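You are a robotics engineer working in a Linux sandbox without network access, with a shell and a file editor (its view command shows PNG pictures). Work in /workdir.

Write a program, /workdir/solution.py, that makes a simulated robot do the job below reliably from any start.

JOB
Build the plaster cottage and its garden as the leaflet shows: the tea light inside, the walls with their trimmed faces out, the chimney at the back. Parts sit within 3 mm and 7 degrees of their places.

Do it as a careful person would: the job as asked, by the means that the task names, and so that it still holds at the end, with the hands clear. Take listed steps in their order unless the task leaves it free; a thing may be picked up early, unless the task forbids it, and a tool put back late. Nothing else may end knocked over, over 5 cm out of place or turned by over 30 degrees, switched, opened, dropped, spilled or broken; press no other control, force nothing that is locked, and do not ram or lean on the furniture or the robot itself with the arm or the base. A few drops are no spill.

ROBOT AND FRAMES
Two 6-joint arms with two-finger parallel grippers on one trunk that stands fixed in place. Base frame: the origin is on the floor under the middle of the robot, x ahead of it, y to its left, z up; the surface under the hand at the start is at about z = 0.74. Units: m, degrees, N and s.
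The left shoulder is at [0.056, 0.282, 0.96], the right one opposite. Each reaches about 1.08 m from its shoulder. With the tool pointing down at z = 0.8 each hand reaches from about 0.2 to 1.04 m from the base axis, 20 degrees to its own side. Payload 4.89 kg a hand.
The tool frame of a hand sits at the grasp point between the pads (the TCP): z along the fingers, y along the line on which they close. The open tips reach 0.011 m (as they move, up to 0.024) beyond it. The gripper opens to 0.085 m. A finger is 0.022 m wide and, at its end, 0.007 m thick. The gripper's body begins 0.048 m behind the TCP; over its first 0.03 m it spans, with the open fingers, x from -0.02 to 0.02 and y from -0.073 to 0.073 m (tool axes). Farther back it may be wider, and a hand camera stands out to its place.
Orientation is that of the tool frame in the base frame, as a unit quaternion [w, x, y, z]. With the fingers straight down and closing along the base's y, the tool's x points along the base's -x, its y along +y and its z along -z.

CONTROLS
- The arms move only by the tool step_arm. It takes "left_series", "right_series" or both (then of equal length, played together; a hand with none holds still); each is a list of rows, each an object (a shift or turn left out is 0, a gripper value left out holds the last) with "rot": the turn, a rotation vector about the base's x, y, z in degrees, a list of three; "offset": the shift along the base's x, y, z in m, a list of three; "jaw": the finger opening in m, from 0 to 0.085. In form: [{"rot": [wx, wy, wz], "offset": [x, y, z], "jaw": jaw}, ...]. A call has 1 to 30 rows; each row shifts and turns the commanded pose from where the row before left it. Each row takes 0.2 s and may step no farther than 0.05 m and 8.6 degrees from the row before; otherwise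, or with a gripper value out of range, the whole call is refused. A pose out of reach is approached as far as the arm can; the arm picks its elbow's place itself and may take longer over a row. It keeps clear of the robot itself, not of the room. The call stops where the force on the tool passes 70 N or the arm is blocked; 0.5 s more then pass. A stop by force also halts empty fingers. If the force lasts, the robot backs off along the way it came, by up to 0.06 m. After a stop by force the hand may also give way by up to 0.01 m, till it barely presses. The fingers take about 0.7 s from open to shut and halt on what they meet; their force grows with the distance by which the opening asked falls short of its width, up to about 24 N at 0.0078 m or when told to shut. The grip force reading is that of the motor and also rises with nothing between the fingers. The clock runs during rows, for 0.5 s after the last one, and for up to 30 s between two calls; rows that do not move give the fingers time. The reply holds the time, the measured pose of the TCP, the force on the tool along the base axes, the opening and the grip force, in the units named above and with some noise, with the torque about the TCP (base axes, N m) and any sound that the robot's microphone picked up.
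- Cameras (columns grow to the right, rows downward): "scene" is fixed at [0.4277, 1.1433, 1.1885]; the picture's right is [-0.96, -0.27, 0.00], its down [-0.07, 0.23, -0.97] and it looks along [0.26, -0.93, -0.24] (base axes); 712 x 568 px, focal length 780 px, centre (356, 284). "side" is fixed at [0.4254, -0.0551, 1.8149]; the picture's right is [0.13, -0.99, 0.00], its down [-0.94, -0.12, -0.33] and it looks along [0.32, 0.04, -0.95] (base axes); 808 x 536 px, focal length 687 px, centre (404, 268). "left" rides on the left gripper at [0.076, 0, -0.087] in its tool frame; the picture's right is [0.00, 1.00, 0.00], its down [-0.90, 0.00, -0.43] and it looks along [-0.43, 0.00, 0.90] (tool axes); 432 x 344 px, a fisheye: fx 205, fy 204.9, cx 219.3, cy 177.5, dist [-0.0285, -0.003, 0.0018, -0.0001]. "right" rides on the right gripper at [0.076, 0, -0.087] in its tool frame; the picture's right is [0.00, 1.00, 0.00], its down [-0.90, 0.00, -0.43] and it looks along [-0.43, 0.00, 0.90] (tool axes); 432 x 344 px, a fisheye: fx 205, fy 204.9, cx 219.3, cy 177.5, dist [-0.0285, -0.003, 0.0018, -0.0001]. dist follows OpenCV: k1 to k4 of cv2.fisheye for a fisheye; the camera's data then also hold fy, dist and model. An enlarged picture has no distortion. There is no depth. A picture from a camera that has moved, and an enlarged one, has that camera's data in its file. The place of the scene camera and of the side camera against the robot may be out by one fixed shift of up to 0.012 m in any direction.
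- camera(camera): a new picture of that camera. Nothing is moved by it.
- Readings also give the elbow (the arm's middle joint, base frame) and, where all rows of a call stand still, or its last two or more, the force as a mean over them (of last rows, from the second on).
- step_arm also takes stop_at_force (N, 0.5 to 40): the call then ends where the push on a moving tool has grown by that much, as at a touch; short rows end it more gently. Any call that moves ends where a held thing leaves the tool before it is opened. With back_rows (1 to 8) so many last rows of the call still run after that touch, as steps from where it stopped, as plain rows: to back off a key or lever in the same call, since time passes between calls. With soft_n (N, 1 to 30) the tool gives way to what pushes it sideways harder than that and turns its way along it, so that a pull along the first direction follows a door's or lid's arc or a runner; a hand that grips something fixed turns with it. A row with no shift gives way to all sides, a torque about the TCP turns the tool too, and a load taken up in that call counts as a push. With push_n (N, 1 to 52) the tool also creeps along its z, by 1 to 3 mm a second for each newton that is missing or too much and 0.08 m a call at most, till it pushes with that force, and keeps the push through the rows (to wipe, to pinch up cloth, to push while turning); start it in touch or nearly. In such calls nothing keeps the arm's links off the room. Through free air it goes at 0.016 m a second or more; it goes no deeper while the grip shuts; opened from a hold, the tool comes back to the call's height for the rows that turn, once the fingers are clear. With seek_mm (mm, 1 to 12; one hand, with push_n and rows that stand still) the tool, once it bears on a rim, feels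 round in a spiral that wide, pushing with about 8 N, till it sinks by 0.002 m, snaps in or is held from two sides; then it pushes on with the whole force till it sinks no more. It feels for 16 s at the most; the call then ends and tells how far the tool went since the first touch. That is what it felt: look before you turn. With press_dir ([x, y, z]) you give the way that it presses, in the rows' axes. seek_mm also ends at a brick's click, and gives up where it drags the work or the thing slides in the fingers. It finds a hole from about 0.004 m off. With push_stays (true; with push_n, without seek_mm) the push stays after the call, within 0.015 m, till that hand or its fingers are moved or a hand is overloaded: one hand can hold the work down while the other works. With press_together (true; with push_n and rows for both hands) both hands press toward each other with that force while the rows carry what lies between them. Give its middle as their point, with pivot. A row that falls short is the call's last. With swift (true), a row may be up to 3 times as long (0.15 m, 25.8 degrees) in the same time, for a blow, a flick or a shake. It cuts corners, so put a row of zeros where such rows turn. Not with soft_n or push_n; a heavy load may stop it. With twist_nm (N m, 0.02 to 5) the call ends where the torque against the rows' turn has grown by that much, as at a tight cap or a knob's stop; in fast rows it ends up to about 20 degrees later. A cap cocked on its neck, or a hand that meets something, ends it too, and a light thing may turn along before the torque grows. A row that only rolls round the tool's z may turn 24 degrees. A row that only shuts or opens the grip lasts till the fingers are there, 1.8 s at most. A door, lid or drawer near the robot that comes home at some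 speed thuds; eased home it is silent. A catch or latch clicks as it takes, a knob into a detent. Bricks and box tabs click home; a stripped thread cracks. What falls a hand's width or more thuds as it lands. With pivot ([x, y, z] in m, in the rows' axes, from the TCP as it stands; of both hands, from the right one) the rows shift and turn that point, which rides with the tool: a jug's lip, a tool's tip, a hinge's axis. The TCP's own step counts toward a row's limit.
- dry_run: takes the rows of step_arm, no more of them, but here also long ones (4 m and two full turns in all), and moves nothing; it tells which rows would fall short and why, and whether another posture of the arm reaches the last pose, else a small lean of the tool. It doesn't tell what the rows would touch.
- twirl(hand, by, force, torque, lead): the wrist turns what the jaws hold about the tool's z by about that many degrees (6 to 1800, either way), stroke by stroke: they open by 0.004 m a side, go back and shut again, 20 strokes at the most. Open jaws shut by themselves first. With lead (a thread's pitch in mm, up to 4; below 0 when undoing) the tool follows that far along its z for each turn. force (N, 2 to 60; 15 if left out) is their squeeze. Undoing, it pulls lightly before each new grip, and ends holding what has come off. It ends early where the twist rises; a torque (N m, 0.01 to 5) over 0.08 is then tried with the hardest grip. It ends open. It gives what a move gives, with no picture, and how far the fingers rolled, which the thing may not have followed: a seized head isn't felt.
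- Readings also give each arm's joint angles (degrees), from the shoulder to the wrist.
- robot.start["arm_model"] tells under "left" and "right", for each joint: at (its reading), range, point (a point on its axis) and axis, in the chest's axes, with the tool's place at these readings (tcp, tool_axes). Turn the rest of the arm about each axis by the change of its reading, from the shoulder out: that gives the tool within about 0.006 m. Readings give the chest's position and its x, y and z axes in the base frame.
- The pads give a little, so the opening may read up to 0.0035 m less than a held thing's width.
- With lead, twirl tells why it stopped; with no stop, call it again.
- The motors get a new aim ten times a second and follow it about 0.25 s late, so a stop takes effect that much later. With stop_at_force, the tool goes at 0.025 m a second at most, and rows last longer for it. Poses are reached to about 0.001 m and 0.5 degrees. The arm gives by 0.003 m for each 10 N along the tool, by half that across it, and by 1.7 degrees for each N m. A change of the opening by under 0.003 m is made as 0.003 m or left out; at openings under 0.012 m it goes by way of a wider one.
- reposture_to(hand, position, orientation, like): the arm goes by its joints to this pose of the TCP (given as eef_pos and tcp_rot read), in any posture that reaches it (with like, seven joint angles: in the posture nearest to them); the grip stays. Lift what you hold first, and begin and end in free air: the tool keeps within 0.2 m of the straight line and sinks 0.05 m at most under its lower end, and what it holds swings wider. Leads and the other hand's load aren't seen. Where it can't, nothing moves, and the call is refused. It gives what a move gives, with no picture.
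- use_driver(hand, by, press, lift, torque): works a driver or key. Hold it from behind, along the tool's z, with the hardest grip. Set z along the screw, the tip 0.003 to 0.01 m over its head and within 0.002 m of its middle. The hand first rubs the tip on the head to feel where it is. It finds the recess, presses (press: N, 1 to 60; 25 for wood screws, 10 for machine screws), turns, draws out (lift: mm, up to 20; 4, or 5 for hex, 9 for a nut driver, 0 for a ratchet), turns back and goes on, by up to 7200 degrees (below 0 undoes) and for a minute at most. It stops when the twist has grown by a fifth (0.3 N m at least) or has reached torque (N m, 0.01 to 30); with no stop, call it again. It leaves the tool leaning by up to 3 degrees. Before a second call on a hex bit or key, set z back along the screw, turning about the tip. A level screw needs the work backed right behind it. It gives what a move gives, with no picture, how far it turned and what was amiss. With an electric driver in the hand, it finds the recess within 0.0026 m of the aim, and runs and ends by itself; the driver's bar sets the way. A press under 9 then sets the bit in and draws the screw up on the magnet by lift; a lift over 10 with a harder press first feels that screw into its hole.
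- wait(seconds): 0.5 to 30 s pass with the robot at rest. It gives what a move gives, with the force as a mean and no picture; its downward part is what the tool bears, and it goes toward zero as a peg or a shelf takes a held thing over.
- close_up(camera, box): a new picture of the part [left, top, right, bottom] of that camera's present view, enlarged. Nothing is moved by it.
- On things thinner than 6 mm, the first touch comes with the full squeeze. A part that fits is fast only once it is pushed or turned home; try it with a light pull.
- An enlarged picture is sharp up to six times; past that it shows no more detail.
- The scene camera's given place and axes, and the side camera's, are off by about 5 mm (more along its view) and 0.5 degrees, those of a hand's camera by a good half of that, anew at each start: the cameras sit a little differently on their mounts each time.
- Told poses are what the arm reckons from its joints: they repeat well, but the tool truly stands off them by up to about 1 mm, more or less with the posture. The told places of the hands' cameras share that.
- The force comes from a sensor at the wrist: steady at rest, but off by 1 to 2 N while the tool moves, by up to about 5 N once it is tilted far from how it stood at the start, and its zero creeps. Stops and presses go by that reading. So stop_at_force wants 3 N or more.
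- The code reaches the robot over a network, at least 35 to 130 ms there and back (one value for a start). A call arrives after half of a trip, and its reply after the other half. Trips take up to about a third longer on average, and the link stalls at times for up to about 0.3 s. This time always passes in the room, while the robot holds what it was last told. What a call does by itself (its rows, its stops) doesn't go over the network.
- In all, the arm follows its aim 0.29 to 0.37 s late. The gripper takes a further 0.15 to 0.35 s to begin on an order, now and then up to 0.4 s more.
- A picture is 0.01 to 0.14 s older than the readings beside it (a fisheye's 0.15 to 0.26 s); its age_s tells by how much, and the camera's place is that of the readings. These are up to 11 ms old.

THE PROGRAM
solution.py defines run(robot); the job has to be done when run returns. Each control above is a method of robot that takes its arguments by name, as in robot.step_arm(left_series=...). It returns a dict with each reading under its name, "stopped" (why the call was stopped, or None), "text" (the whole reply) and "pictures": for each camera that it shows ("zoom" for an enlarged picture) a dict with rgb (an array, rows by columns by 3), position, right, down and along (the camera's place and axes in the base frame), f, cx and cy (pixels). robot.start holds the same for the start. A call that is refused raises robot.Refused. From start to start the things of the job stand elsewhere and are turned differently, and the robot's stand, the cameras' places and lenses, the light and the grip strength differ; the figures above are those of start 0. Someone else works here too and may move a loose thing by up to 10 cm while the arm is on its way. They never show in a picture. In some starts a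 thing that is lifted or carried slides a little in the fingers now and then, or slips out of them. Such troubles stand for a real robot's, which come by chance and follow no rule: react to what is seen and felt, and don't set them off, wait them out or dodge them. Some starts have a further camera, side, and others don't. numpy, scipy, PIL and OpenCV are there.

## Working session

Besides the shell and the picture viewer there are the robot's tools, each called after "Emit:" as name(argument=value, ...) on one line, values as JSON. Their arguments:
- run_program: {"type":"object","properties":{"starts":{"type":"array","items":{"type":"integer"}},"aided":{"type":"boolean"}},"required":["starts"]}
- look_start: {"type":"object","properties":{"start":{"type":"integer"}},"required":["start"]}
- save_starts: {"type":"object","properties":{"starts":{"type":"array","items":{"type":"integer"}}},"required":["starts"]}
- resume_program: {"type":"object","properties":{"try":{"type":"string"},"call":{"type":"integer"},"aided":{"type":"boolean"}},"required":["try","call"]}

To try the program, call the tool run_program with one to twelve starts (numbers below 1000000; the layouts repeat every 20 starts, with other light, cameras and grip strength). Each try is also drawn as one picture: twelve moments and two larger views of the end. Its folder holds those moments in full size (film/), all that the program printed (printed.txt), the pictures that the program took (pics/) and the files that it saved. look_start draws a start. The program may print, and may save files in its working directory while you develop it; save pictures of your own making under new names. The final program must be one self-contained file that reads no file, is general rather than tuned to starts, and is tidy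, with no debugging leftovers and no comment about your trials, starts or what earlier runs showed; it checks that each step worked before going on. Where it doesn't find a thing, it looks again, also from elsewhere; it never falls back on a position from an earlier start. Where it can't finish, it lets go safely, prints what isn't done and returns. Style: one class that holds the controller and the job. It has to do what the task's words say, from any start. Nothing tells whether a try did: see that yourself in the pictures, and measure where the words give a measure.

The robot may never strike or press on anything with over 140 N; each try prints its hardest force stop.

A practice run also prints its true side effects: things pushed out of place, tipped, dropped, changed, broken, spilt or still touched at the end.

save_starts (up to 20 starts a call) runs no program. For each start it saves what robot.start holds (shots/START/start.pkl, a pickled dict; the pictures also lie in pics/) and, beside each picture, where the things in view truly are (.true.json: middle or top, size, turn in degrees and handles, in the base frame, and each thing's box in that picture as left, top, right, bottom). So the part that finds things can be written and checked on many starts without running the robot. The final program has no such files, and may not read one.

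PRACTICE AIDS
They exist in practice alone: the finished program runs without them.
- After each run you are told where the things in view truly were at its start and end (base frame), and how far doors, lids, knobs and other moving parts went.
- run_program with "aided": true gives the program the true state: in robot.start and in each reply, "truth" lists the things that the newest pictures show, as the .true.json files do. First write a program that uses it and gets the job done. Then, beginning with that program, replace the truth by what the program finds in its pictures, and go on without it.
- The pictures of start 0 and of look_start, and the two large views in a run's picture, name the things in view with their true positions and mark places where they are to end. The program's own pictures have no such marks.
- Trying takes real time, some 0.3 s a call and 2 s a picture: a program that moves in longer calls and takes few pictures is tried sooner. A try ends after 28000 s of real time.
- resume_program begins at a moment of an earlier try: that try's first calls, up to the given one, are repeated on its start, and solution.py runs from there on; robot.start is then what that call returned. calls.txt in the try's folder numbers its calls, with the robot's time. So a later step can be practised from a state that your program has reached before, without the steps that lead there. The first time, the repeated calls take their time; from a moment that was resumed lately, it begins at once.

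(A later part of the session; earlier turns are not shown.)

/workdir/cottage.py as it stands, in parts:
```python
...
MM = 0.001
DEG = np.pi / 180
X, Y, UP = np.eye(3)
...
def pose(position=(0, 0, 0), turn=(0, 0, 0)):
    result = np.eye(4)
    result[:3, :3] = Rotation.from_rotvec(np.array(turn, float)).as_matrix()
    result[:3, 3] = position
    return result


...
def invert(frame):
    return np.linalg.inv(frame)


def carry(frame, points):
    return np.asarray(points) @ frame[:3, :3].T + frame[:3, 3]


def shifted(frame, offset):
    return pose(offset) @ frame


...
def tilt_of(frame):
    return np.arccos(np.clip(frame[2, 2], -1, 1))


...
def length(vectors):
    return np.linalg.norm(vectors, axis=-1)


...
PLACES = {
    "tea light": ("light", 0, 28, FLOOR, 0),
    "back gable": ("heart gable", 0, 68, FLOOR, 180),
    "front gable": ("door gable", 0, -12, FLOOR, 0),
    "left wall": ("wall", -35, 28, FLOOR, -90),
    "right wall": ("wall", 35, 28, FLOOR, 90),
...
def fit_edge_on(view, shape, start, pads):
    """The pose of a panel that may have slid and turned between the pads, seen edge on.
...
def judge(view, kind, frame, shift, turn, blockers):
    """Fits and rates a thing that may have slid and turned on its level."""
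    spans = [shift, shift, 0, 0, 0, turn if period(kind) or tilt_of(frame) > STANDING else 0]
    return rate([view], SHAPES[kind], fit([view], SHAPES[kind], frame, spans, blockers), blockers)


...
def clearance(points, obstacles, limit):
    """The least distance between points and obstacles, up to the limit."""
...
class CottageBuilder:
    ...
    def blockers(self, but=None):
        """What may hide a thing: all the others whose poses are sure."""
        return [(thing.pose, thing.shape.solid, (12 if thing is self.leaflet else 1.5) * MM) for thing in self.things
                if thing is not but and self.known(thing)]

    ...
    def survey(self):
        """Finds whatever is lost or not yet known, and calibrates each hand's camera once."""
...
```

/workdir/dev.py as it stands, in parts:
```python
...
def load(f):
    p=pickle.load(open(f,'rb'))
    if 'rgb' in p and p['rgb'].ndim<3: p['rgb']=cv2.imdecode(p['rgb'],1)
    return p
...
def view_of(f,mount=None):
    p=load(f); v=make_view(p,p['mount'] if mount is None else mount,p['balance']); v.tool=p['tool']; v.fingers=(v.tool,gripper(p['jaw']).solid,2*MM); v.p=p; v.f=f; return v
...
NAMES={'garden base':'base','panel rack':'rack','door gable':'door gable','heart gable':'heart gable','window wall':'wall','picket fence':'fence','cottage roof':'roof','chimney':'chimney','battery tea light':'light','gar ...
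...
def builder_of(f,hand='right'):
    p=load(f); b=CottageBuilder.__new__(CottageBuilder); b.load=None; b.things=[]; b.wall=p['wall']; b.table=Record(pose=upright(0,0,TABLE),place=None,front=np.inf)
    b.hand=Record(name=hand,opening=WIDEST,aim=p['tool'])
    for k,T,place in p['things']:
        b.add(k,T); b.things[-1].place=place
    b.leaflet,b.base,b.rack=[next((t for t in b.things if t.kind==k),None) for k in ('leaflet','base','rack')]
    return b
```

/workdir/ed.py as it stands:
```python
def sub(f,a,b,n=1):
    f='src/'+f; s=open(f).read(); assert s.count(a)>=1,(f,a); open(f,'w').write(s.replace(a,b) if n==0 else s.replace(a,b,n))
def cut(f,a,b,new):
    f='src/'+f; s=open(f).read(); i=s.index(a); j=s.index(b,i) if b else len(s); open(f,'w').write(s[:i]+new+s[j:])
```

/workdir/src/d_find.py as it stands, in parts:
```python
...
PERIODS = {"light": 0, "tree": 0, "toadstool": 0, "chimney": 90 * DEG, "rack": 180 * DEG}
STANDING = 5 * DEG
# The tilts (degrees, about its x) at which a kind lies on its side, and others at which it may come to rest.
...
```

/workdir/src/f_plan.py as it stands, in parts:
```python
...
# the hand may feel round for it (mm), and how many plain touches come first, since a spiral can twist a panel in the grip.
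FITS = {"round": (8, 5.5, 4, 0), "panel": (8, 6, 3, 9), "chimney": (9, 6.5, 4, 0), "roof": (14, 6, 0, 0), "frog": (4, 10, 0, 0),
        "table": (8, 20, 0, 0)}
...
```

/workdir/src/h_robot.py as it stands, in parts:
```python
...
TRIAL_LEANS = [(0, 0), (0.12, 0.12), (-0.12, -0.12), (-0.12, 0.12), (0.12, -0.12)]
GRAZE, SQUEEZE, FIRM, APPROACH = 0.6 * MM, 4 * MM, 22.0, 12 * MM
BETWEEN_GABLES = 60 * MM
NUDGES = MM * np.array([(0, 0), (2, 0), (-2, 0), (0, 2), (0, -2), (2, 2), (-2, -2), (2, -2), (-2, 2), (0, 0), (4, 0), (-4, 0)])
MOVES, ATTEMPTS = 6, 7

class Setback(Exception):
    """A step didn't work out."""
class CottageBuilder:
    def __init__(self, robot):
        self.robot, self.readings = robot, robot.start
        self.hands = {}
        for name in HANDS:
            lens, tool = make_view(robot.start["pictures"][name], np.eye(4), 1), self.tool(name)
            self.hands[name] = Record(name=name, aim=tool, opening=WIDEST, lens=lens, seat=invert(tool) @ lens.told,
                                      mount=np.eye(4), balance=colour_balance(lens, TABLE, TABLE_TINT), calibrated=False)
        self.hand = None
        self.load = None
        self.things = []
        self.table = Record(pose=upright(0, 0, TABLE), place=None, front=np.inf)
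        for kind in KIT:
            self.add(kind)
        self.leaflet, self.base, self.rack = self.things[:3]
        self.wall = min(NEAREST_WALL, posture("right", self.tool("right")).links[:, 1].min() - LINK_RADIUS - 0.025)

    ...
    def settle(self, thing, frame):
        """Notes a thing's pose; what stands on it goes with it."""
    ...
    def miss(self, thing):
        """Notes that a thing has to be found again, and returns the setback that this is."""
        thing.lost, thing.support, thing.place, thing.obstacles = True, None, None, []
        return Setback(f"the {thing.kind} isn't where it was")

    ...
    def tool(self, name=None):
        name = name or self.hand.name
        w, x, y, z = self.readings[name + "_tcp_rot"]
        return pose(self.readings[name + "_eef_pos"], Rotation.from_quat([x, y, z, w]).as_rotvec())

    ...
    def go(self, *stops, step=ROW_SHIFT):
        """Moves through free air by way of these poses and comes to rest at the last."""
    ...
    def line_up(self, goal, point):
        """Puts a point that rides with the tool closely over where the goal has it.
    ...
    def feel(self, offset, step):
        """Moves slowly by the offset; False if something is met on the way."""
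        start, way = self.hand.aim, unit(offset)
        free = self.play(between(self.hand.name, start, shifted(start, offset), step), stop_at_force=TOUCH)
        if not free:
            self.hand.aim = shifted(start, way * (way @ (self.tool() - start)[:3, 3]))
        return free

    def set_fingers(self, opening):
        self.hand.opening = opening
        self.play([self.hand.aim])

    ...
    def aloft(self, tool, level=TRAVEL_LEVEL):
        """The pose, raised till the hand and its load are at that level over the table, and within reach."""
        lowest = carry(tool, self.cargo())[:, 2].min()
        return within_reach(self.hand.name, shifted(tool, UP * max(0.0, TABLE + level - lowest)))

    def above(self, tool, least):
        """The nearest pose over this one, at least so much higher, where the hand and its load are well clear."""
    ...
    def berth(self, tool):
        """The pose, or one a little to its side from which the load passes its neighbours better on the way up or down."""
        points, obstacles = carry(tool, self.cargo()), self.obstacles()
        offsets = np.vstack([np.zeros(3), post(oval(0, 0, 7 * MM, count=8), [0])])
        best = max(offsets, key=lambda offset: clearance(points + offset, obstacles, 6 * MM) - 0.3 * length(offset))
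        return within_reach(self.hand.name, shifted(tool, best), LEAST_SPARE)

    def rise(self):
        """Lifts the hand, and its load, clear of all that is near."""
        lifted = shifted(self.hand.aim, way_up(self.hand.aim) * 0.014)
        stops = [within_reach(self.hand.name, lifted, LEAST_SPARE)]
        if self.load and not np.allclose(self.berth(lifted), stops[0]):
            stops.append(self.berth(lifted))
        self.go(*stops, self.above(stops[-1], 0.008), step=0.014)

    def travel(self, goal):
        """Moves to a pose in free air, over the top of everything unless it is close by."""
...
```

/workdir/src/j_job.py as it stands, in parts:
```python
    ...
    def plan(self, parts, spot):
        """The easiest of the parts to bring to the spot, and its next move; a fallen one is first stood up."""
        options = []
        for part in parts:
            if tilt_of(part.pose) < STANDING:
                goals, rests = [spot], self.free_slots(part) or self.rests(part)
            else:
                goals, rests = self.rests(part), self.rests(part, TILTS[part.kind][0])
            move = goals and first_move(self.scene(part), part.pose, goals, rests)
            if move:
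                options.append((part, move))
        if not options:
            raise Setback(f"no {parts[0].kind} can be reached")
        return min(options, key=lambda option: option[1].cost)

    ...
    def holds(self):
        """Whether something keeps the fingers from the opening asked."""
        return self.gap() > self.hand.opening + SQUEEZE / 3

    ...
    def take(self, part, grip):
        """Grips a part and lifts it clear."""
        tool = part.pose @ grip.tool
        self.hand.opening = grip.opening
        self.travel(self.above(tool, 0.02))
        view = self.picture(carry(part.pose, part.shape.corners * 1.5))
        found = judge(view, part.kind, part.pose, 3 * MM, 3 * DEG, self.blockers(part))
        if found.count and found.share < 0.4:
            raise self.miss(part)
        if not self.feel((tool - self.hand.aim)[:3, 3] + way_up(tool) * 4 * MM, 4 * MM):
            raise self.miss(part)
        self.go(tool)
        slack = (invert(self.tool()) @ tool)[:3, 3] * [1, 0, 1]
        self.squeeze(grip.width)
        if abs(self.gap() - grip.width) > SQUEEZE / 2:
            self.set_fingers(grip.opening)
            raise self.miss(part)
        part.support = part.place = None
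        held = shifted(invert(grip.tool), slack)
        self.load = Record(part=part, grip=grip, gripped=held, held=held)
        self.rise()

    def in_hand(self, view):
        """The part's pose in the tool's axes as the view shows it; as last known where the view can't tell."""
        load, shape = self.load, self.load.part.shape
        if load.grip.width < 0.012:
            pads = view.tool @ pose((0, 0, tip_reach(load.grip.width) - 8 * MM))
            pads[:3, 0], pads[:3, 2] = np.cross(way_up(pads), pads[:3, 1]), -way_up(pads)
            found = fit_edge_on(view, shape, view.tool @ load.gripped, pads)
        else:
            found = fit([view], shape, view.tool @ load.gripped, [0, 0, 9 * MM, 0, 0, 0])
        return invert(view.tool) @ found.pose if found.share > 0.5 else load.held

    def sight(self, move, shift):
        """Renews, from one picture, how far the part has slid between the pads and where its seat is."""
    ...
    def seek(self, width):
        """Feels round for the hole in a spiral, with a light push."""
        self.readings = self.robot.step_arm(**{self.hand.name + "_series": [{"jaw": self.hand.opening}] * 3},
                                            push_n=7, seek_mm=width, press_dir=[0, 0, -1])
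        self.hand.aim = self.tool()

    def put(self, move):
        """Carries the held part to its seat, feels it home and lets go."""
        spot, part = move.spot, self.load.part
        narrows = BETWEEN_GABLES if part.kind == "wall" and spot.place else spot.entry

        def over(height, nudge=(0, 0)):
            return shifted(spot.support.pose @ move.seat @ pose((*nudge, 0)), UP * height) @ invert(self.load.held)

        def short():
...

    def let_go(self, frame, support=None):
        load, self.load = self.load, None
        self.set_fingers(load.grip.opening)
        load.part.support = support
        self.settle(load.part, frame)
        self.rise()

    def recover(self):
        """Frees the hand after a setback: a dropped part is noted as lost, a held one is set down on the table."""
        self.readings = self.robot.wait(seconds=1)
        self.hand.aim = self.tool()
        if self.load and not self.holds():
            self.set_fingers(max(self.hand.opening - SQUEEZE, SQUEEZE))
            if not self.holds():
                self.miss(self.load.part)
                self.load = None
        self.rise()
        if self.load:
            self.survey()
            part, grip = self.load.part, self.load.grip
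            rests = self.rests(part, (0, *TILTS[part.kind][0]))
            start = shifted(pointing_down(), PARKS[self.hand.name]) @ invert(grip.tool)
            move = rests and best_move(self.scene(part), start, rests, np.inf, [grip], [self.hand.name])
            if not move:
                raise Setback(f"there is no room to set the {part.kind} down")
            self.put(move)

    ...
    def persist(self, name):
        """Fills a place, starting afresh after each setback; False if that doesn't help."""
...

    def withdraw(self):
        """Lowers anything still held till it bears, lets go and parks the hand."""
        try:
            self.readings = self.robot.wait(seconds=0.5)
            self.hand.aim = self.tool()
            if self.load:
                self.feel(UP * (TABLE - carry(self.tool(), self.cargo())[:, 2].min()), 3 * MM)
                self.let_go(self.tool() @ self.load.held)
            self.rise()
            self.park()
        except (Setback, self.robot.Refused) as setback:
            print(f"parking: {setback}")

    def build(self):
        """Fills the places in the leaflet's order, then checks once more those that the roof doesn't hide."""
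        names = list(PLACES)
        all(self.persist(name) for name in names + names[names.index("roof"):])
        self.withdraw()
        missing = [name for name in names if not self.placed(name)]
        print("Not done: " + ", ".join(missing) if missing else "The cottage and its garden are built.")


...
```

```bash
cd /workdir && python3 - <<'E'
from ed import *
sub('h_robot.py','''GRAZE, SQUEEZE, FIRM, APPROACH = 0.6 * MM, 4 * MM, 22.0, 12 * MM
BETWEEN_GABLES = 60 * MM
''','''GRAZE, SQUEEZE, FIRM = 0.6 * MM, 4 * MM, 22.0
THIN, APPROACH = 12 * MM, 22 * MM
''')
sub('h_robot.py','MOVES, ATTEMPTS = 6, 7','MOVES, ATTEMPTS, ROUNDS = 6, 7, 3')
sub('h_robot.py','''        self.load = None
        self.things = []''','''        self.load = None
        self.lifts = 0
        self.things = []''')
sub('d_find.py','STANDING = 5 * DEG','STANDING, LEANING = 5 * DEG, 19 * DEG')
sub('f_plan.py','"panel": (8, 6, 3, 9)','"panel": (8, 5.5, 3, 9)')
sub('j_job.py','if tilt_of(part.pose) < STANDING:\n                goals','if tilt_of(part.pose) < LEANING:\n                goals')
sub('j_job.py','''        self.load = Record(part=part, grip=grip, gripped=held, held=held)
''','''        self.load = Record(part=part, grip=grip, gripped=held, held=held)
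        self.lifts += 1
''')
sub('j_job.py','''        if load.grip.width < 0.012:''','''        if load.grip.width < THIN:''')
sub('j_job.py','''            found = fit_edge_on(view, shape, view.tool @ load.gripped, pads)
''','''            found = fit_edge_on(view, shape, view.tool @ load.gripped, pads)
            if found.change[1] < MM and abs(found.change[2]) < 5.5 * DEG:
                found.pose = view.tool @ load.gripped
''')
cut('j_job.py','    def put(self, move):','    def let_go(','''    def narrows(self, move):
        """How far over its seat the held part first comes close to the seat's rim or to a neighbour."""
        points, obstacles = carry(move.spot.support.pose @ move.seat, self.load.part.shape.points), self.obstacles()
        heights = np.arange(0.1, move.spot.entry + 4 * MM, -2 * MM)
        return next((height for height in heights if clearance(points + UP * height, obstacles, 0.01) < 2 * MM), move.spot.entry)

    def put(self, move):
        """Carries the held part to its seat, feels it home and lets go."""
        spot, part, start = move.spot, self.load.part, self.narrows(move) + APPROACH

        def over(height, nudge=(0, 0)):
            return shifted(spot.support.pose @ move.seat @ pose((*nudge, 0)), UP * height) @ invert(self.load.held)

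        def short():
            return (self.tool() - over(0))[2, 3]

        self.travel(self.above(self.aloft(over(start)), 0))
        self.sight(move, 8 * MM)
        hover = self.berth(over(start))
        self.go(self.above(hover, 0.01), hover, step=0.03)
        rim = 0.0
        for touches, nudge in enumerate(NUDGES):
            self.sight(move, 3 * MM)
            before = spot.support.pose
            self.line_up(over(start, nudge), self.load.held[:3, 3])
            touched = not self.feel(-UP * (start + self.leeway()), 1.4 * MM)
            if not self.holds():
                raise Setback(f"the {part.kind} slipped")
            if touched and short() < spot.entry + 0.012:
                rim = max(rim, self.tool()[2, 3])
                if spot.seek and touches >= spot.touches and short() > 3.5 * MM:
                    self.seek(spot.seek)
                if abs(short()) < spot.home or rim - self.tool()[2, 3] > spot.entry - 2.5 * MM:
                    break
            self.go(shifted(self.hand.aim, UP * (start - short())), step=0.006)
        else:
            raise Setback(f"the {part.kind} doesn't go into its place")
        if spot.support.place:
            self.sight(move, 5 * MM)
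            self.go(shifted(self.hand.aim, (before - spot.support.pose)[:3, 3]), step=MM)
            self.settle(spot.support, before)
        self.let_go(spot.support.pose @ move.seat, None if spot.support is self.table else spot.support)

''')
sub('j_job.py','''    def narrows(self, move):''','''    def leeway(self):
        """How far past its seat to feel for it, given that the part may have slid less than it seems."""
        return 6 * MM + length((self.load.held - self.load.gripped)[:3, 3])

    def narrows(self, move):''')
cut('j_job.py','''        if self.load and not self.holds():
            self.set_fingers(max(''','        self.rise()\n        if self.load:\n            self.survey()','''        if self.load and not self.holds() and self.hand.opening > THIN + SQUEEZE:
            self.set_fingers(self.hand.opening - SQUEEZE)
        if self.load and not self.holds():
            self.settle(self.load.part, self.tool() @ self.load.held)
            self.miss(self.load.part)
            self.load = None
''')
cut('j_job.py','    def withdraw(self):','        try:','''    def finish(self, names):
        """Fills these places in their order, then goes over them again till no part has had to be moved."""
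        for _ in range(ROUNDS):
            lifts = self.lifts
            if not all(self.persist(name) for name in names):
                return False
            if self.lifts == lifts:
                break
        return True

    def withdraw(self):
        """Lowers anything still held till it bears, lets go and parks the hand."""
''')
cut('j_job.py','''        """Fills the places in the leaflet's order, then''','        self.withdraw()','''        """Follows the leaflet; the walls are checked before the roof hides them."""
        names = list(PLACES)
        roof = names.index("roof")
        if self.persist(names[0]) and self.finish(names[1:roof]):
            self.finish(names[roof:])
''')
E
ls start0/pics; cat start0/pics/000_side.json | head -c 1500; echo; ls shots/0 shots/0/pics; python3 -c "
import json,glob
for f in glob.glob('/workdir/shots/0/pics/*side*.true.json'):
    j=json.load(open(f)); 
    for t in (j if isinstance(j,list) else j.get('things',j)): print(str(t)[:400])
"
```

```text
000_left.json
000_left.png
000_right.json
000_right.png
000_scene.json
000_scene.png
000_side.json
000_side.png
{"position": [0.4254, -0.0551, 1.8149], "right": [0.1287, -0.9917, 0.0], "down": [-0.9379, -0.1217, -0.325], "along": [0.3223, 0.0418, -0.9457], "f": 686.9, "cx": 404.0, "cy": 268.0, "age_s": 0.039}
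shots/0:
pics
start.pkl

shots/0/pics:
000_left.json
000_left.png
000_left.true.json
000_right.json
000_right.png
000_right.true.json
000_scene.json
000_scene.png
000_scene.true.json
000_side.json
000_side.png
000_side.true.json
{'name': 'garden base', 'centre': [0.825, -0.091, 0.748], 'size': [0.23, 0.176, 0.016], 'yaw': -87.0, 'tilt': 0, 'foot_top_z': [0.74, 0.756], 'box': [386, 210, 531, 322]}
{'name': 'door gable', 'centre': [0.822, 0.287, 0.797], 'size': [0.08, 0.01, 0.098], 'yaw': -61.0, 'tilt': 0, 'foot_top_z': [0.748, 0.846], 'box': [202, 212, 258, 247]}
{'name': 'heart gable', 'centre': [0.875, 0.188, 0.797], 'size': [0.08, 0.01, 0.098], 'yaw': -61.0, 'tilt': 0, 'foot_top_z': [0.748, 0.846], 'box': [269, 188, 321, 224]}
{'name': 'window wall', 'centre': [0.765, 0.256, 0.776], 'size': [0.068, 0.01, 0.056], 'yaw': -61.0, 'tilt': 0, 'foot_top_z': [0.748, 0.804], 'box': [217, 251, 266, 280]}
{'name': 'picket fence', 'centre': [0.708, 0.224, 0.768], 'size': [0.061, 0.008, 0.039], 'yaw': -61.0, 'tilt': 0, 'foot_top_z': [0.748, 0.787], 'box': [234, 293, 275, 315]}
{'name': 'window wall', 'centre': [0.818, 0.157, 0.776], 'size': [0.068, 0.01, 0.056], 'yaw': -61.0, 'tilt': 0, 'foot_top_z': [0.748, 0.804], 'box': [285, 227, 330, 257]}
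{'name': 'picket fence', 'centre': [0.761, 0.126, 0.768], 'size': [0.061, 0.008, 0.039], 'yaw': -61.0, 'tilt': 0, 'foot_top_z': [0.748, 0.787], 'box': [302, 269, 341, 291]}
{'name': 'cottage roof', 'centre': [0.745, -0.31, 0.78], 'size': [0.114, 0.108, 0.08], 'yaw': -84.0, 'tilt': 0, 'foot_top_z': [0.74, 0.82], 'box': [552, 284, 628, 364]}
{'name': 'chimney', 'centre': [0.971, -0.479, 0.754], 'size': [0.025, 0.025, 0.028], 'yaw': 64.0, 'tilt': 0, 'foot_top_z': [0.74, 0.768], 'box': [687, 199, 711, 222]}
{'name': 'battery tea light', 'centre': [0.667, 0.021, 0.758], 'size': [0.036, 0.036, 0.035], 'yaw': -141.0, 'tilt': 0, 'foot_top_z': [0.74, 0.775], 'box': [367, 336, 390, 361]}
{'name': 'garden tree', 'centre': [0.65, -0.17, 0.772], 'size': [0.033, 0.033, 0.064], 'yaw': 34.0, 'tilt': 0, 'foot_top_z': [0.74, 0.804], 'box': [488, 360, 512, 385]}
{'name': 'garden tree', 'centre': [0.671, -0.455, 0.772], 'size': [0.033, 0.033, 0.064], 'yaw': -132.0, 'tilt': 0, 'foot_top_z': [0.74, 0.804], 'box': [672, 371, 704, 396]}
{'name': 'toadstool', 'centre': [0.626, -0.246, 0.758], 'size': [0.032, 0.032, 0.036], 'yaw': -36.0, 'tilt': 0, 'foot_top_z': [0.74, 0.776], 'box': [536, 385, 558, 406]}
{'name': 'pond frog', 'centre': [0.652, -0.059, 0.746], 'size': [0.038, 0.028, 0.012], 'yaw': 97.0, 'tilt': 0, 'foot_top_z': [0.74, 0.752], 'box': [415, 356, 440, 374]}
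{'name': 'panel rack', 'centre': [0.792, 0.206, 0.748], 'size': [0.2, 0.17, 0.016], 'yaw': -61.0, 'tilt': 0, 'foot_top_z': [0.74, 0.756], 'box': [207, 197, 352, 329]}
{'name': 'gift bow cast', 'centre': [0.727, 0.471, 0.746], 'size': [0.041, 0.041, 0.013], 'yaw': -75.0, 'tilt': 0, 'foot_top_z': [0.74, 0.753]}
```

View /workdir/start0/pics/000_side.png

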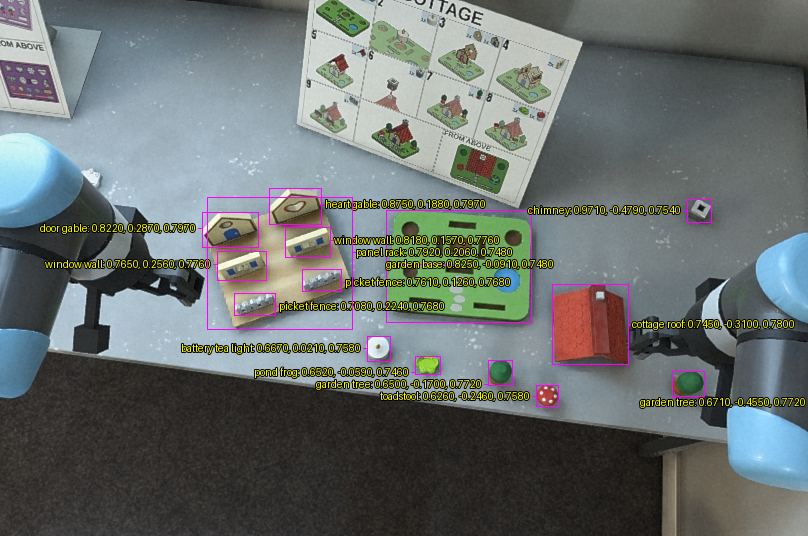

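```bash
cd /workdir && ls runs | head -12; ls runs/002*/ runs/002*/pics runs/003*/ runs/003*/pics | head -80; cat explib.py z_exp.py | head -120
```

```text
002_start0
003_start0
004_start0
005_start0
006_start0
008_start1
008_start10
008_start12
008_start14
009_start20
009_start21
009_start22
runs/002_start0/:
calls.txt
film
film.png
pics
printed.txt
solution.py
x_base_side.pkl
x_base_side.png
x_leaf_scene.pkl
x_leaf_scene.png
x_leaf_side.pkl
x_leaf_side.png
x_left.pkl
x_left.png
x_parts_scene.pkl
x_parts_scene.png
x_rack_scene.pkl
x_rack_scene.png
x_rack_side.pkl
x_rack_side.png
x_right.pkl
x_right.png
x_right2.pkl
x_right2.png
x_right_full.pkl
x_right_full.png

runs/002_start0/pics:
000_left.json
000_left.png
000_right.json
000_right.png
000_scene.json
000_scene.png
000_side.json
000_side.png
001_zoom.json
001_zoom.png
002_zoom.json
002_zoom.png
003_zoom.json
003_zoom.png
004_zoom.json
004_zoom.png
005_zoom.json
005_zoom.png
006_zoom.json
006_zoom.png
007_zoom.json
007_zoom.png
008_zoom.json
008_zoom.png
012_right.json
012_right.png
013_zoom.json
013_zoom.png

runs/003_start0/:
calls.txt
film
film.png
pics
printed.txt
solution.py
x_full.pkl
x_full.png
x_l00.pkl
x_l00.png
x_l01.pkl
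x_l01.png
x_l02.pkl
x_l02.png
x_l03.pkl
x_l03.png
x_l04.pkl
x_l04.png
x_l05.pkl
x_l05.png
x_l06.pkl
import numpy as np, cv2, pickle
from scipy.spatial.transform import Rotation as Rot
def quat(q): return Rot.from_quat([q[1],q[2],q[3],q[0]])
DOWN=Rot.from_matrix([[-1,0,0],[0,1,0],[0,0,-1]])
def ori(yaw,pitch=0): return Rot.from_euler('z',yaw,degrees=True)*Rot.from_euler('y',-pitch,degrees=True)*DOWN
class X:
    def __init__(s,robot): s.r=robot; s.st=robot.start; s.truth=robot.start.get('truth'); s.n=0
    def pose(s,h): return np.array(s.st[h+'_eef_pos']),quat(s.st[h+'_tcp_rot'])
    def go(s,h,p,R=None,jaw=None,step=0.045,**kw):
        p0,R0=s.pose(h); R=R0 if R is None else R
        d=np.array(p)-p0; w=np.degrees((R*R0.inv()).as_rotvec())
        n=int(max(1,np.ceil(np.linalg.norm(d)/step),np.ceil(np.linalg.norm(w)/8.4)))
        row={'offset':list(d/n),'rot':list(w/n)}
        if jaw is not None: row['jaw']=jaw
        while n>0:
            s.st=s.r.step_arm(**{h+'_series':[row]*min(n,30)},**kw); n-=30
        p1,R1=s.pose(h)
        if s.st['stopped'] or kw or np.linalg.norm(p1-p)>0.002: print('go',h,np.round(p,4),'err mm',np.round((p1-p)*1000,1),'deg',np.round(np.degrees((R1*R.inv()).as_rotvec()),2),s.st['stopped'],s.st[h+'_force'],s.st[h+'_gripper_width'],s.st[h+'_grip_force'],s.st['t'])
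        return s.st
    def jaw(s,h,j):
        s.st=s.r.step_arm(**{h+'_series':[{'jaw':j}]})
        print('jaw',j,s.st[h+'_gripper_width'],s.st[h+'_grip_force'],s.st[h+'_force'],s.st['t'])
    def save(s,r,key,name,h=None):
        p=dict(r['pictures'][key]); p['truth']=r.get('truth')
        if h: p['tcp']=s.st[h+'_eef_pos']; p['q']=s.st[h+'_tcp_rot']; p['jaw']=s.st[h+'_gripper_width']
        cv2.imwrite(name+'.png',p['rgb'][:,:,::-1]); pickle.dump(p,open(name+'.pkl','wb')); return p
    def pic(s,h,name): return s.save(s.r.camera(camera=h),h,name,h if h in('left','right') else None)
    def zoom(s,h,box,name): return s.save(s.r.close_up(camera=h,box=[int(b) for b in box]),'zoom',name,h if h in('left','right') else None)
def project(p,P):
    P=np.atleast_2d(P)-p['position']; x=P@p['right']; y=P@p['down']; z=P@p['along']
    if p.get('model')=='fisheye':
        r=np.hypot(x,y); t=np.arctan2(r,z); k=p['dist']; td=t*(1+k[0]*t**2+k[1]*t**4+k[2]*t**6+k[3]*t**8); sc=td/np.maximum(r,1e-9)
        return np.c_[p['f']*x*sc+p['cx'],p['fy']*y*sc+p['cy']]
    return np.c_[p['f']*x/z+p['cx'],p['f']*y/z+p['cy']]
def ray(p,uv):
    uv=np.atleast_2d(uv).astype(float); x=(uv[:,0]-p['cx'])/p['f']; y=(uv[:,1]-p['cy'])/p.get('fy',p['f'])
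    if p.get('model')=='fisheye':
        td=np.hypot(x,y); t=td.copy(); k=p['dist']
        for _ in range(10): t=td/(1+k[0]*t**2+k[1]*t**4+k[2]*t**6+k[3]*t**8)
        s=np.sin(t)/np.maximum(td,1e-9); d=np.c_[x*s,y*s,np.cos(t)]
    else: d=np.c_[x,y,np.ones(len(x))]
    d=d@np.array([p['right'],p['down'],p['along']]); return d/np.linalg.norm(d,axis=1)[:,None]
CAMP=np.array([0.076,0,-0.087]); CAMA=np.array([-0.43,0,0.903])
def look(x,h,P,yaw,pitch,dist,size,name,off=0):
    """camera aimed at P (turned 'off' degrees towards the fingers), zoom on it"""
    R=ori(yaw,pitch); a=np.radians(25.4+off); d=np.array([-np.sin(a),0,np.cos(a)])
    x.go(h,np.array(P)-R.apply(CAMP+d*dist),R)
    x.st=x.r.wait(seconds=0.5)
    v=177.5+205*np.radians(off); r=205*np.arctan(size/2/dist)
    return x.zoom(h,[219.3-r,v-r,219.3+r,v+r],name)
def thing(x,name,k=0): return [t for t in x.truth if t['name']==name][k]


import pickle,traceback,time
np.set_printoptions(precision=1,suppress=True,linewidth=200)
NAMES={'garden base':'base','panel rack':'rack','door gable':'door gable','heart gable':'heart gable','window wall':'wall','picket fence':'fence','cottage roof':'roof','chimney':'chimney','battery tea light':'light','garden tree':'tree','toadstool':'toadstool','pond frog':'frog','leaflet':'leaflet'}
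LOG=open('log.txt','w',buffering=1)
def log(*a): print(*a,file=LOG)
def desc(T): return np.r_[T[:3,3]*1000,np.cross(UP,T[:3,2])[:2]/DEG,heading(T)/DEG]
def delta(A,B): return np.r_[(B-A)[:3,3]*1000,turn_between(A,B)/DEG]
class Spy:
    def __init__(s,r): s.r=r; s.start=r.start; s.Refused=r.Refused; s.truth=r.start.get('truth'); s.pic=None; s.calls=0; s.stop=None
    def __getattr__(s,k):
        def f(**a):
            o=getattr(s.r,k)(**a); s.calls+=1
            if o.get('pictures'): s.pic=list(o['pictures'].values())[0]
            if o.get('truth') is not None: s.truth=o['truth']
            if o.get('stopped') and 'as was asked' not in o['stopped'] and 'it sank' not in o['stopped']: log('   STOP',s.calls,o['stopped'][:400]); s.stop=1
            if o.get('heard'): log('   SOUND',s.calls,o['heard'])
            return o
        return f
_judge=judge
def judge(view,kind,frame,shift,turn,blockers):
    f=_judge(view,kind,frame,shift,turn,blockers); view.last=f; return f
class Saver(CottageBuilder):
    n=0
    def L(s,*a): log(f"{s.readings['t']:.0f}s c{s.robot.calls} {s.hand.name[0] if s.hand else ''}",*a)
    def err(s,kind,T):
        c=carry(T,SHAPES[kind].middle); ts=[t for t in s.robot.truth or [] if NAMES.get(t['name'])==kind]
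        if not ts or kind=='leaflet': return ''
        t=min(ts,key=lambda t:length(c-t['centre']))
        return f"err {(c-t['centre'])*1000} yaw {wrap(heading(T)-t['yaw']*DEG,period(kind) or 1e-9)/DEG:.1f} tilt {t['tilt']}"
    def picture(self,points=None):
        v=super().picture(points); v.n=self.n
        p=dict(self.robot.pic); p.update(truth=self.robot.truth,tool=v.tool,jaw=self.gap(),hand=self.hand.name,balance=self.hand.balance,mount=self.hand.mount,
            things=[(t.kind,t.pose,t.place) for t in self.things if not t.lost],table=TABLE,held=(self.load.part.kind,self.load.held) if self.load else None,t=self.readings['t'])
        p['rgb']=cv2.imencode('.png',np.ascontiguousarray(p['rgb']))[1]
        pickle.dump(p,open('v%03d.pkl'%self.n,'wb')); self.n+=1
        return v
    def calibrate(s,thing):
        v=super().calibrate(thing); s.L('calibrated',delta(np.eye(4),s.hand.mount),'z %.4f'%thing.pose[2,3],s.err(thing.kind,thing.pose)); return v
    def sighting(s,view,thing):
        f=super().sighting(view,thing)
        if f and f.merit>.2: s.L(f'v{view.n} sighting',thing.kind,'%.2f'%f.merit,s.err(thing.kind,f.pose))
        return f
    def confirm(s,view,thing,*a):
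        b=thing.pose; r=super().confirm(view,thing,*a); f=view.last
        s.L(f'v{view.n} confirm',thing.kind,f'merit {f.merit:.2f} share {f.share:.2f} n {f.count} d',delta(b,f.pose)[[0,1,5]],s.err(thing.kind,f.pose)); return r
    def plan(s,name):
        p,m=super().plan(name); s.L('== PLAN',name,m.hand,'relay' if not m.spot.place else '',f'cost {m.cost:.1f}',desc(m.grip.tool),'at',desc(p.pose)[[0,1,5]]); return p,m
    def line_up(s,goal,point):
        c=s.robot.calls; super().line_up(goal,point); s.L('  line',s.robot.calls-c,(carry(s.tool(),point)-carry(goal,point))*1000,delta(goal,s.tool())[3:],'spare %.0f elbow %.0f'%(posture(s.hand.name,s.tool()).spare*1000,s.readings[s.hand.name+'_joint angles'][3]))
    def feel(s,depth,step):
        g=shifted(s.hand.aim,-UP*depth); r=super().feel(depth,step); s.L('  feel',r,'load' if s.load else '',delta(g,s.tool()),np.array(s.readings[s.hand.name+'_force'])); return r
    def true_of(s):
        T=s.tool()@s.load.held; c=carry(T,s.load.part.shape.middle); ts=[t for t in s.robot.truth or [] if NAMES.get(t['name'])==s.load.part.kind]
        if not ts: return None,None
        t=min(ts,key=lambda t:length(c-t['centre'])); e=(np.array(t['centre'])-c)*1000; y=s.tool()[:3,1]
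        return np.array([e@unit(np.cross(y,UP)),e@y,e[2]]),t
    def check_load(s,view):
        super().check_load(view); e,t=s.true_of()
        d=(view.tool@s.load.seen)@invert(view.tool@s.load.held); y=view.tool[:3,1]; ax=unit(np.cross(y,UP)); P=view.tool@s.load.held
        c=carry(P,s.load.part.shape.middle); dc=(carry(d,c)-c)*1000; df=(carry(d,P[:3,3])-P[:3,3])*1000
        s.L(f'v{view.n}   in hand {s.load.part.kind} centre',np.array([dc@ax,dc[2]]),'foot %.1f'%(df@ax),'turn %.1f'%(turn_between(np.eye(4),d)@y/DEG),*(('true',e,'tilt',t['tilt']) if t else ()))
    def seek(s,w):
        z=s.tool(); super().seek(w); s.L('  SEEK',delta(z,s.tool())[:3],str(s.readings['stopped'])[30:90])
    def rise(s,least=0.02):
        if s.load and not hasattr(s.load,'e') and s.robot.truth:
            s.load.e=s.true_of()[0]; s.load.tilt=0; s.L('  gripped',s.load.part.kind,s.load.e,'gap %.1f'%(s.gap()*1000),s.readings[s.hand.name+'_grip_force'])
            if s.load.grip.width<.012: s.picture(carry(s.tool()@s.load.held,s.load.part.shape.corners*1.3))
```

```bash
cd /workdir && ls runs/003_start0/*.png && python3 -c "
import cv2,glob,numpy as np
fs=sorted(glob.glob('runs/003_start0/x_l*.png'))[-3:]
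print(fs)
cv2.imwrite('m.png',np.hstack([cv2.imread(f) for f in fs]))"; grep -n "def run" -A40 runs/003_start0/solution.py
```

```text
runs/003_start0/film.png
runs/003_start0/x_full.png
runs/003_start0/x_l00.png
runs/003_start0/x_l01.png
runs/003_start0/x_l02.png
runs/003_start0/x_l03.png
runs/003_start0/x_l04.png
runs/003_start0/x_l05.png
runs/003_start0/x_l06.png
runs/003_start0/x_l07.png
runs/003_start0/x_l08.png
runs/003_start0/x_l09.png
runs/003_start0/x_l10.png
runs/003_start0/x_l11.png
runs/003_start0/x_z.png
['runs/003_start0/x_l09.png', 'runs/003_start0/x_l10.png', 'runs/003_start0/x_l11.png']
43:def run(robot):
44-    x=X(robot)
45-    x.go('right',[0.9,-0.13,1.02],ori(0,20))
46-    x.pic('right','x_full')
47-    x.zoom('right',[90,40,350,300],'x_z')
48-    for i,(u,v) in enumerate([(u,v) for v in (80,140,200) for u in (130,190,250,310)]):
49-        x.zoom('right',[u-40,v-40,u+40,v+40],'x_l%02d'%i)
```

View /workdir/m.png

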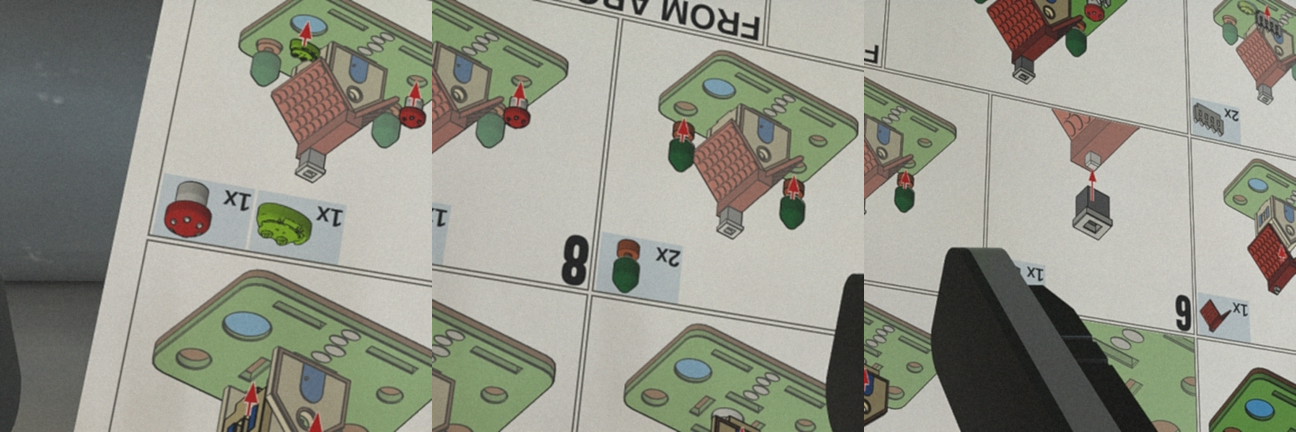

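```bash
cd /workdir && python3 -c "
import cv2,glob,numpy as np
fs=['runs/003_start0/x_l05.png','runs/003_start0/x_l06.png']
cv2.imwrite('m.png',cv2.resize(np.hstack([cv2.imread(f)[::-1,::-1] for f in fs[::-1]]),None,fx=1.5,fy=1.5,interpolation=cv2.INTER_CUBIC))"
```

```text
(no output)
```

View /workdir/m.png

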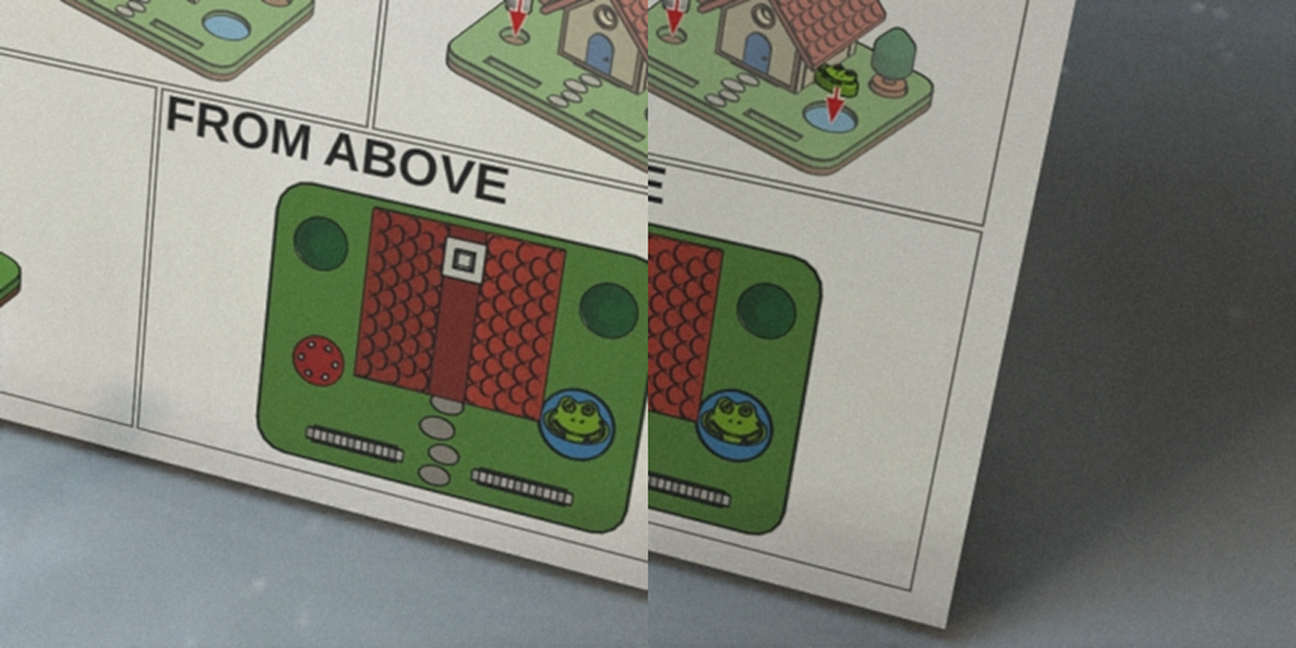

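```bash
cd /workdir && cat > t40.py <<'E'
import cv2,numpy as np
im=cv2.imread('runs/003_start0/x_l06.png')[::-1,::-1].copy()
# points picked on the 1.5x picture: trees, toadstool, pond centre  (base mm)
src=np.float32([(320,243),(609,310),(318,360),(577,425)])/1.5-0.17
dst=np.float32([(-86,52),(86,52),(-80,-22),(78,-22)])
S=12
H=cv2.getPerspectiveTransform(src,np.float32([((x-78)*S+360,-(y+22)*S+360) for x,y in dst]))
o=cv2.warpPerspective(im,H,(720,720),flags=cv2.INTER_LANCZOS4)
o=np.clip(o*1.5,0,255).astype(np.uint8)
p=o.copy()
cv2.circle(p,(360,360),22*S,(255,255,255),1)
cv2.ellipse(p,(360,360),(int(19.2*S),int(11.3*S)),0,0,360,(255,0,255),1)
for s in(-1,1): cv2.circle(p,(int(360+s*5.9*S),int(360-10.6*S)),int(6.2*S),(255,0,255),1)
cv2.imwrite('m.png',np.hstack([o,p]))
E
python3 t40.py
```

```text
(no output)
```

View /workdir/m.png

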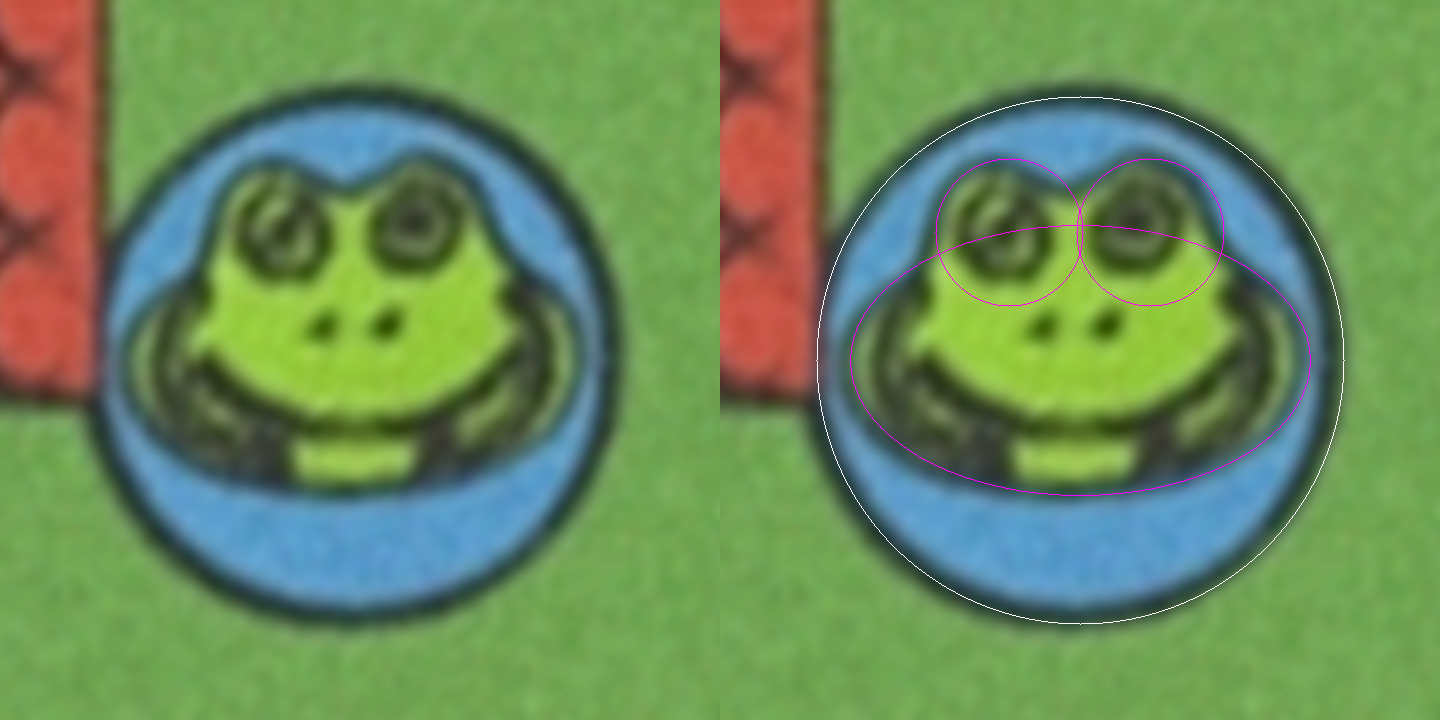

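```bash
cd /workdir && cat > t41.py <<'E'
from dev import *
for run in ('029_start114','029_start118','029_start113'):
  for f in sorted(glob.glob(f'runs/{run}/v*.pkl')):
    p=load(f); places=[t[2] for t in p['things']]
    if p['held'] or 'front gable' not in places or 'roof' in places: continue
    v=view_of(f); b=builder_of(f)
    for t in b.things:
        if t.place and 'gable' in t.place:
            r=judge(v,t.kind,t.pose,2.5*MM,4*DEG,b.blockers(t)); tr=[x for x in p['truth'] if NAMES.get(x['name'])==t.kind]
            if r.count>100: print(f[5:],t.place,'share %.2f merit %.2f n %d'%(r.share,r.merit,r.count),r.change[:2]*1000,'tilt',tr and tr[0]['tilt'])
E
python3 t41.py; grep -n -B12 -A3 "MISS frog" runs/029_start114/log.txt | cut -c1-200; grep -n -B8 -A3 "MISS frog" runs/029_start118/log.txt | cut -c1-200
```

```text
029_start114/v042.pkl back gable share 0.82 merit 0.41 n 213 [ 0.56 -1.14] tilt 0
029_start114/v042.pkl front gable share 0.28 merit 0.14 n 440 [-1.57  0.34] tilt 14
029_start114/v051.pkl back gable share 0.81 merit 0.41 n 163 [0.95 1.39] tilt 0
029_start114/v051.pkl front gable share 0.32 merit 0.16 n 292 [ 0.8  -0.07] tilt 14
029_start114/v056.pkl front gable share 0.59 merit 0.27 n 126 [-1.02 -0.33] tilt 14
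029_start114/v099.pkl front gable share 0.42 merit 0.14 n 141 [-1.24  0.34] tilt 14
029_start118/v046.pkl back gable share 0.90 merit 0.45 n 198 [-0.05 -0.04] tilt 0
029_start118/v046.pkl front gable share 0.89 merit 0.44 n 221 [-0.3   0.95] tilt 0
029_start118/v052.pkl back gable share 0.21 merit 0.10 n 178 [-0.7   0.11] tilt 13
029_start118/v052.pkl front gable share 0.38 merit 0.19 n 192 [1.31 0.52] tilt 8
029_start118/v053.pkl back gable share 0.27 merit 0.14 n 123 [ 1.02 -0.87] tilt 13
029_start118/v053.pkl front gable share 0.50 merit 0.25 n 176 [ 1.46 -0.62] tilt 8
029_start118/v054.pkl back gable share 0.20 merit 0.10 n 108 [ 2.52 -0.13] tilt 13
029_start118/v054.pkl front gable share 0.44 merit 0.22 n 207 [-0.04 -1.04] tilt 8
029_start118/v055.pkl back gable share 0.09 merit 0.00 n 209 [-0.36 -1.46] tilt 13
029_start118/v060.pkl back gable share 0.15 merit 0.08 n 138 [ 0.91 -0.14] tilt 14
029_start118/v060.pkl front gable share 0.27 merit 0.13 n 192 [1.53 0.68] tilt 9
029_start118/v065.pkl back gable share 0.38 merit 0.01 n 115 [-1.35  0.03] tilt 14
029_start118/v111.pkl back gable share 0.53 merit 0.02 n 128 [-1.35  1.01] tilt 13
029_start113/v046.pkl back gable share 0.96 merit 0.48 n 169 [0.04 0.56] tilt 0
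029_start113/v046.pkl front gable share 0.91 merit 0.45 n 185 [-0.53  0.5 ] tilt 0
029_start113/v051.pkl back gable share 0.97 merit 0.49 n 290 [-0.21 -0.38] tilt 0
029_start113/v051.pkl front gable share 0.93 merit 0.46 n 161 [ 0.22 -0.07] tilt 0
029_start113/v056.pkl back gable share 0.91 merit 0.29 n 104 [0.66 0.19] tilt 0
029_start113/v093.pkl back gable share 0.95 merit 0.88 n 122 [-0.51  1.25] tilt 0
170-413s c253 r v70   in hand tree centre [0.  0.4] foot 0.0 turn 0.0 true [-0.6  0.3  0. ] tilt 0
171-413s c253 r v70 confirm base  merit 0.80 share 0.87 n 464 d [-0.1  0.4 -0. ] err [1.1 1.2 0. ] yaw -0.2 tilt 0
172-415s c255 r v71   in hand tree centre [ 0.  -0.2] foot 0.0 turn -0.0 true [-1.5 -0.3  0.7] tilt 0
173-415s c255 r v71 confirm base  merit 0.48 share 0.73 n 206 d [ 0.6 -0.   0.1] err [1.7 1.1 0. ] yaw -0.2 tilt 0
174-417s c256 r   line 1 [-0.2  0.2  0.3] [-0.   0.   0.1] spare 86
175-421s c257 r   feel False load [-0.2  0.3  5.6 -0.   0.   0.1] [-0.1  0.7  0.4]
176-427s c261 r v72 confirm base  merit 0.64 share 0.96 n 80 d [-0.  -0.3 -0.5] err [1.6 0.8 0. ] yaw -0.6 tilt 0
177-427s c261 r v72 confirm tree  merit 0.93 share 0.94 n 112 d [ 1.5 -0.1  0. ] err [ 1.1 -0.1  0. ] yaw -0.0 tilt 0
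178-427s c261 r misfit 0.50 right tree [  0.2   1.5   0.    0.    0.  165. ]
179-427s c261 r == PLAN frog right  cost 5.1 [ 0.   2.8 27.4 -0.  -0.  -0. ] w 28 at [ 677.1 -506.6  740.     0.     0.   152.3] cpu 0
180-430s c263 r v73 confirm frog  merit 0.73 share 0.74 n 100 d [-0.5 -0.5 -1.6] err [1.2 0.5 0.1] yaw 2.7 tilt 0
181-432s c265 r v74 hover frog share 0.01 merit 0.00 n 108 [-0.1  0.1 -0. ] err [38.2 41.5  0.1] yaw -8.3 tilt 0
182:432s c265 r MISS frog take 1610
183-432s c265 r RECOVER NoneType: None
184-435s c267 r LOCATE frog 0.677 -0.507
185-443s c273 r HUNT [75, 76, 77] frog merit 0.88 share 0.94 whole 1.00 tilt 2 [ 638.8 -547.8  741.5   -0.2   -2.1  163. ] err [0.8 0.5 1.6] yaw 4.0 tilt 0
192-468s c292 r   line 1 [0.1 0.3 0.2] [ 0.1 -0.1  0.1] spare 142
193-472s c293 r   feel False load [ 0.3  0.1  5.6  0.  -0.2  0.1] [-0.7  0.7 -0.1]
194-480s c297 r v81 confirm base  merit 0.62 share 0.94 n 194 d [ 0.3 -0.   0. ] err [ 0.  -0.7  0. ] yaw 0.1 tilt 0
195-480s c297 r v81 confirm tree  merit 0.81 share 0.95 n 112 d [0.1 0.8 0. ] err [ 0.4 -0.1 -0. ] yaw -0.0 tilt 0
196-480s c297 r misfit 0.27 right tree [  0.8  -0.1  -0.    0.    0.  -90. ]
197-480s c297 r == PLAN frog right  cost 5.2 [ 0.   2.8 27.4 -0.  -0.  -0. ] w 28 at [ 567.5 -165.1  740.     0.     0.  -159.1] cpu 1
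198-483s c299 r v82 confirm frog  merit 0.85 share 0.88 n 105 d [-1.1 -1.   0.1] err [-0.7  0.3  0.1] yaw 2.0 tilt 0
199-485s c301 r v83 hover frog share 0.00 merit 0.00 n 107 [ 0.1 -0.1  0. ] err [  9.3 -53.7   0.1] yaw 1.0 tilt 0
200:485s c301 r MISS frog take 1610
201-485s c301 r RECOVER NoneType: None
202-488s c303 r LOCATE frog 0.566 -0.166
203-496s c309 r HUNT [84, 85, 86] frog merit 0.78 share 0.86 whole 1.00 tilt 2 [ 558.1 -111.4  739.6    1.6   -0.4 -158.5] err [ 1.1  0.8 -0.3] yaw 1.5 tilt 0
```

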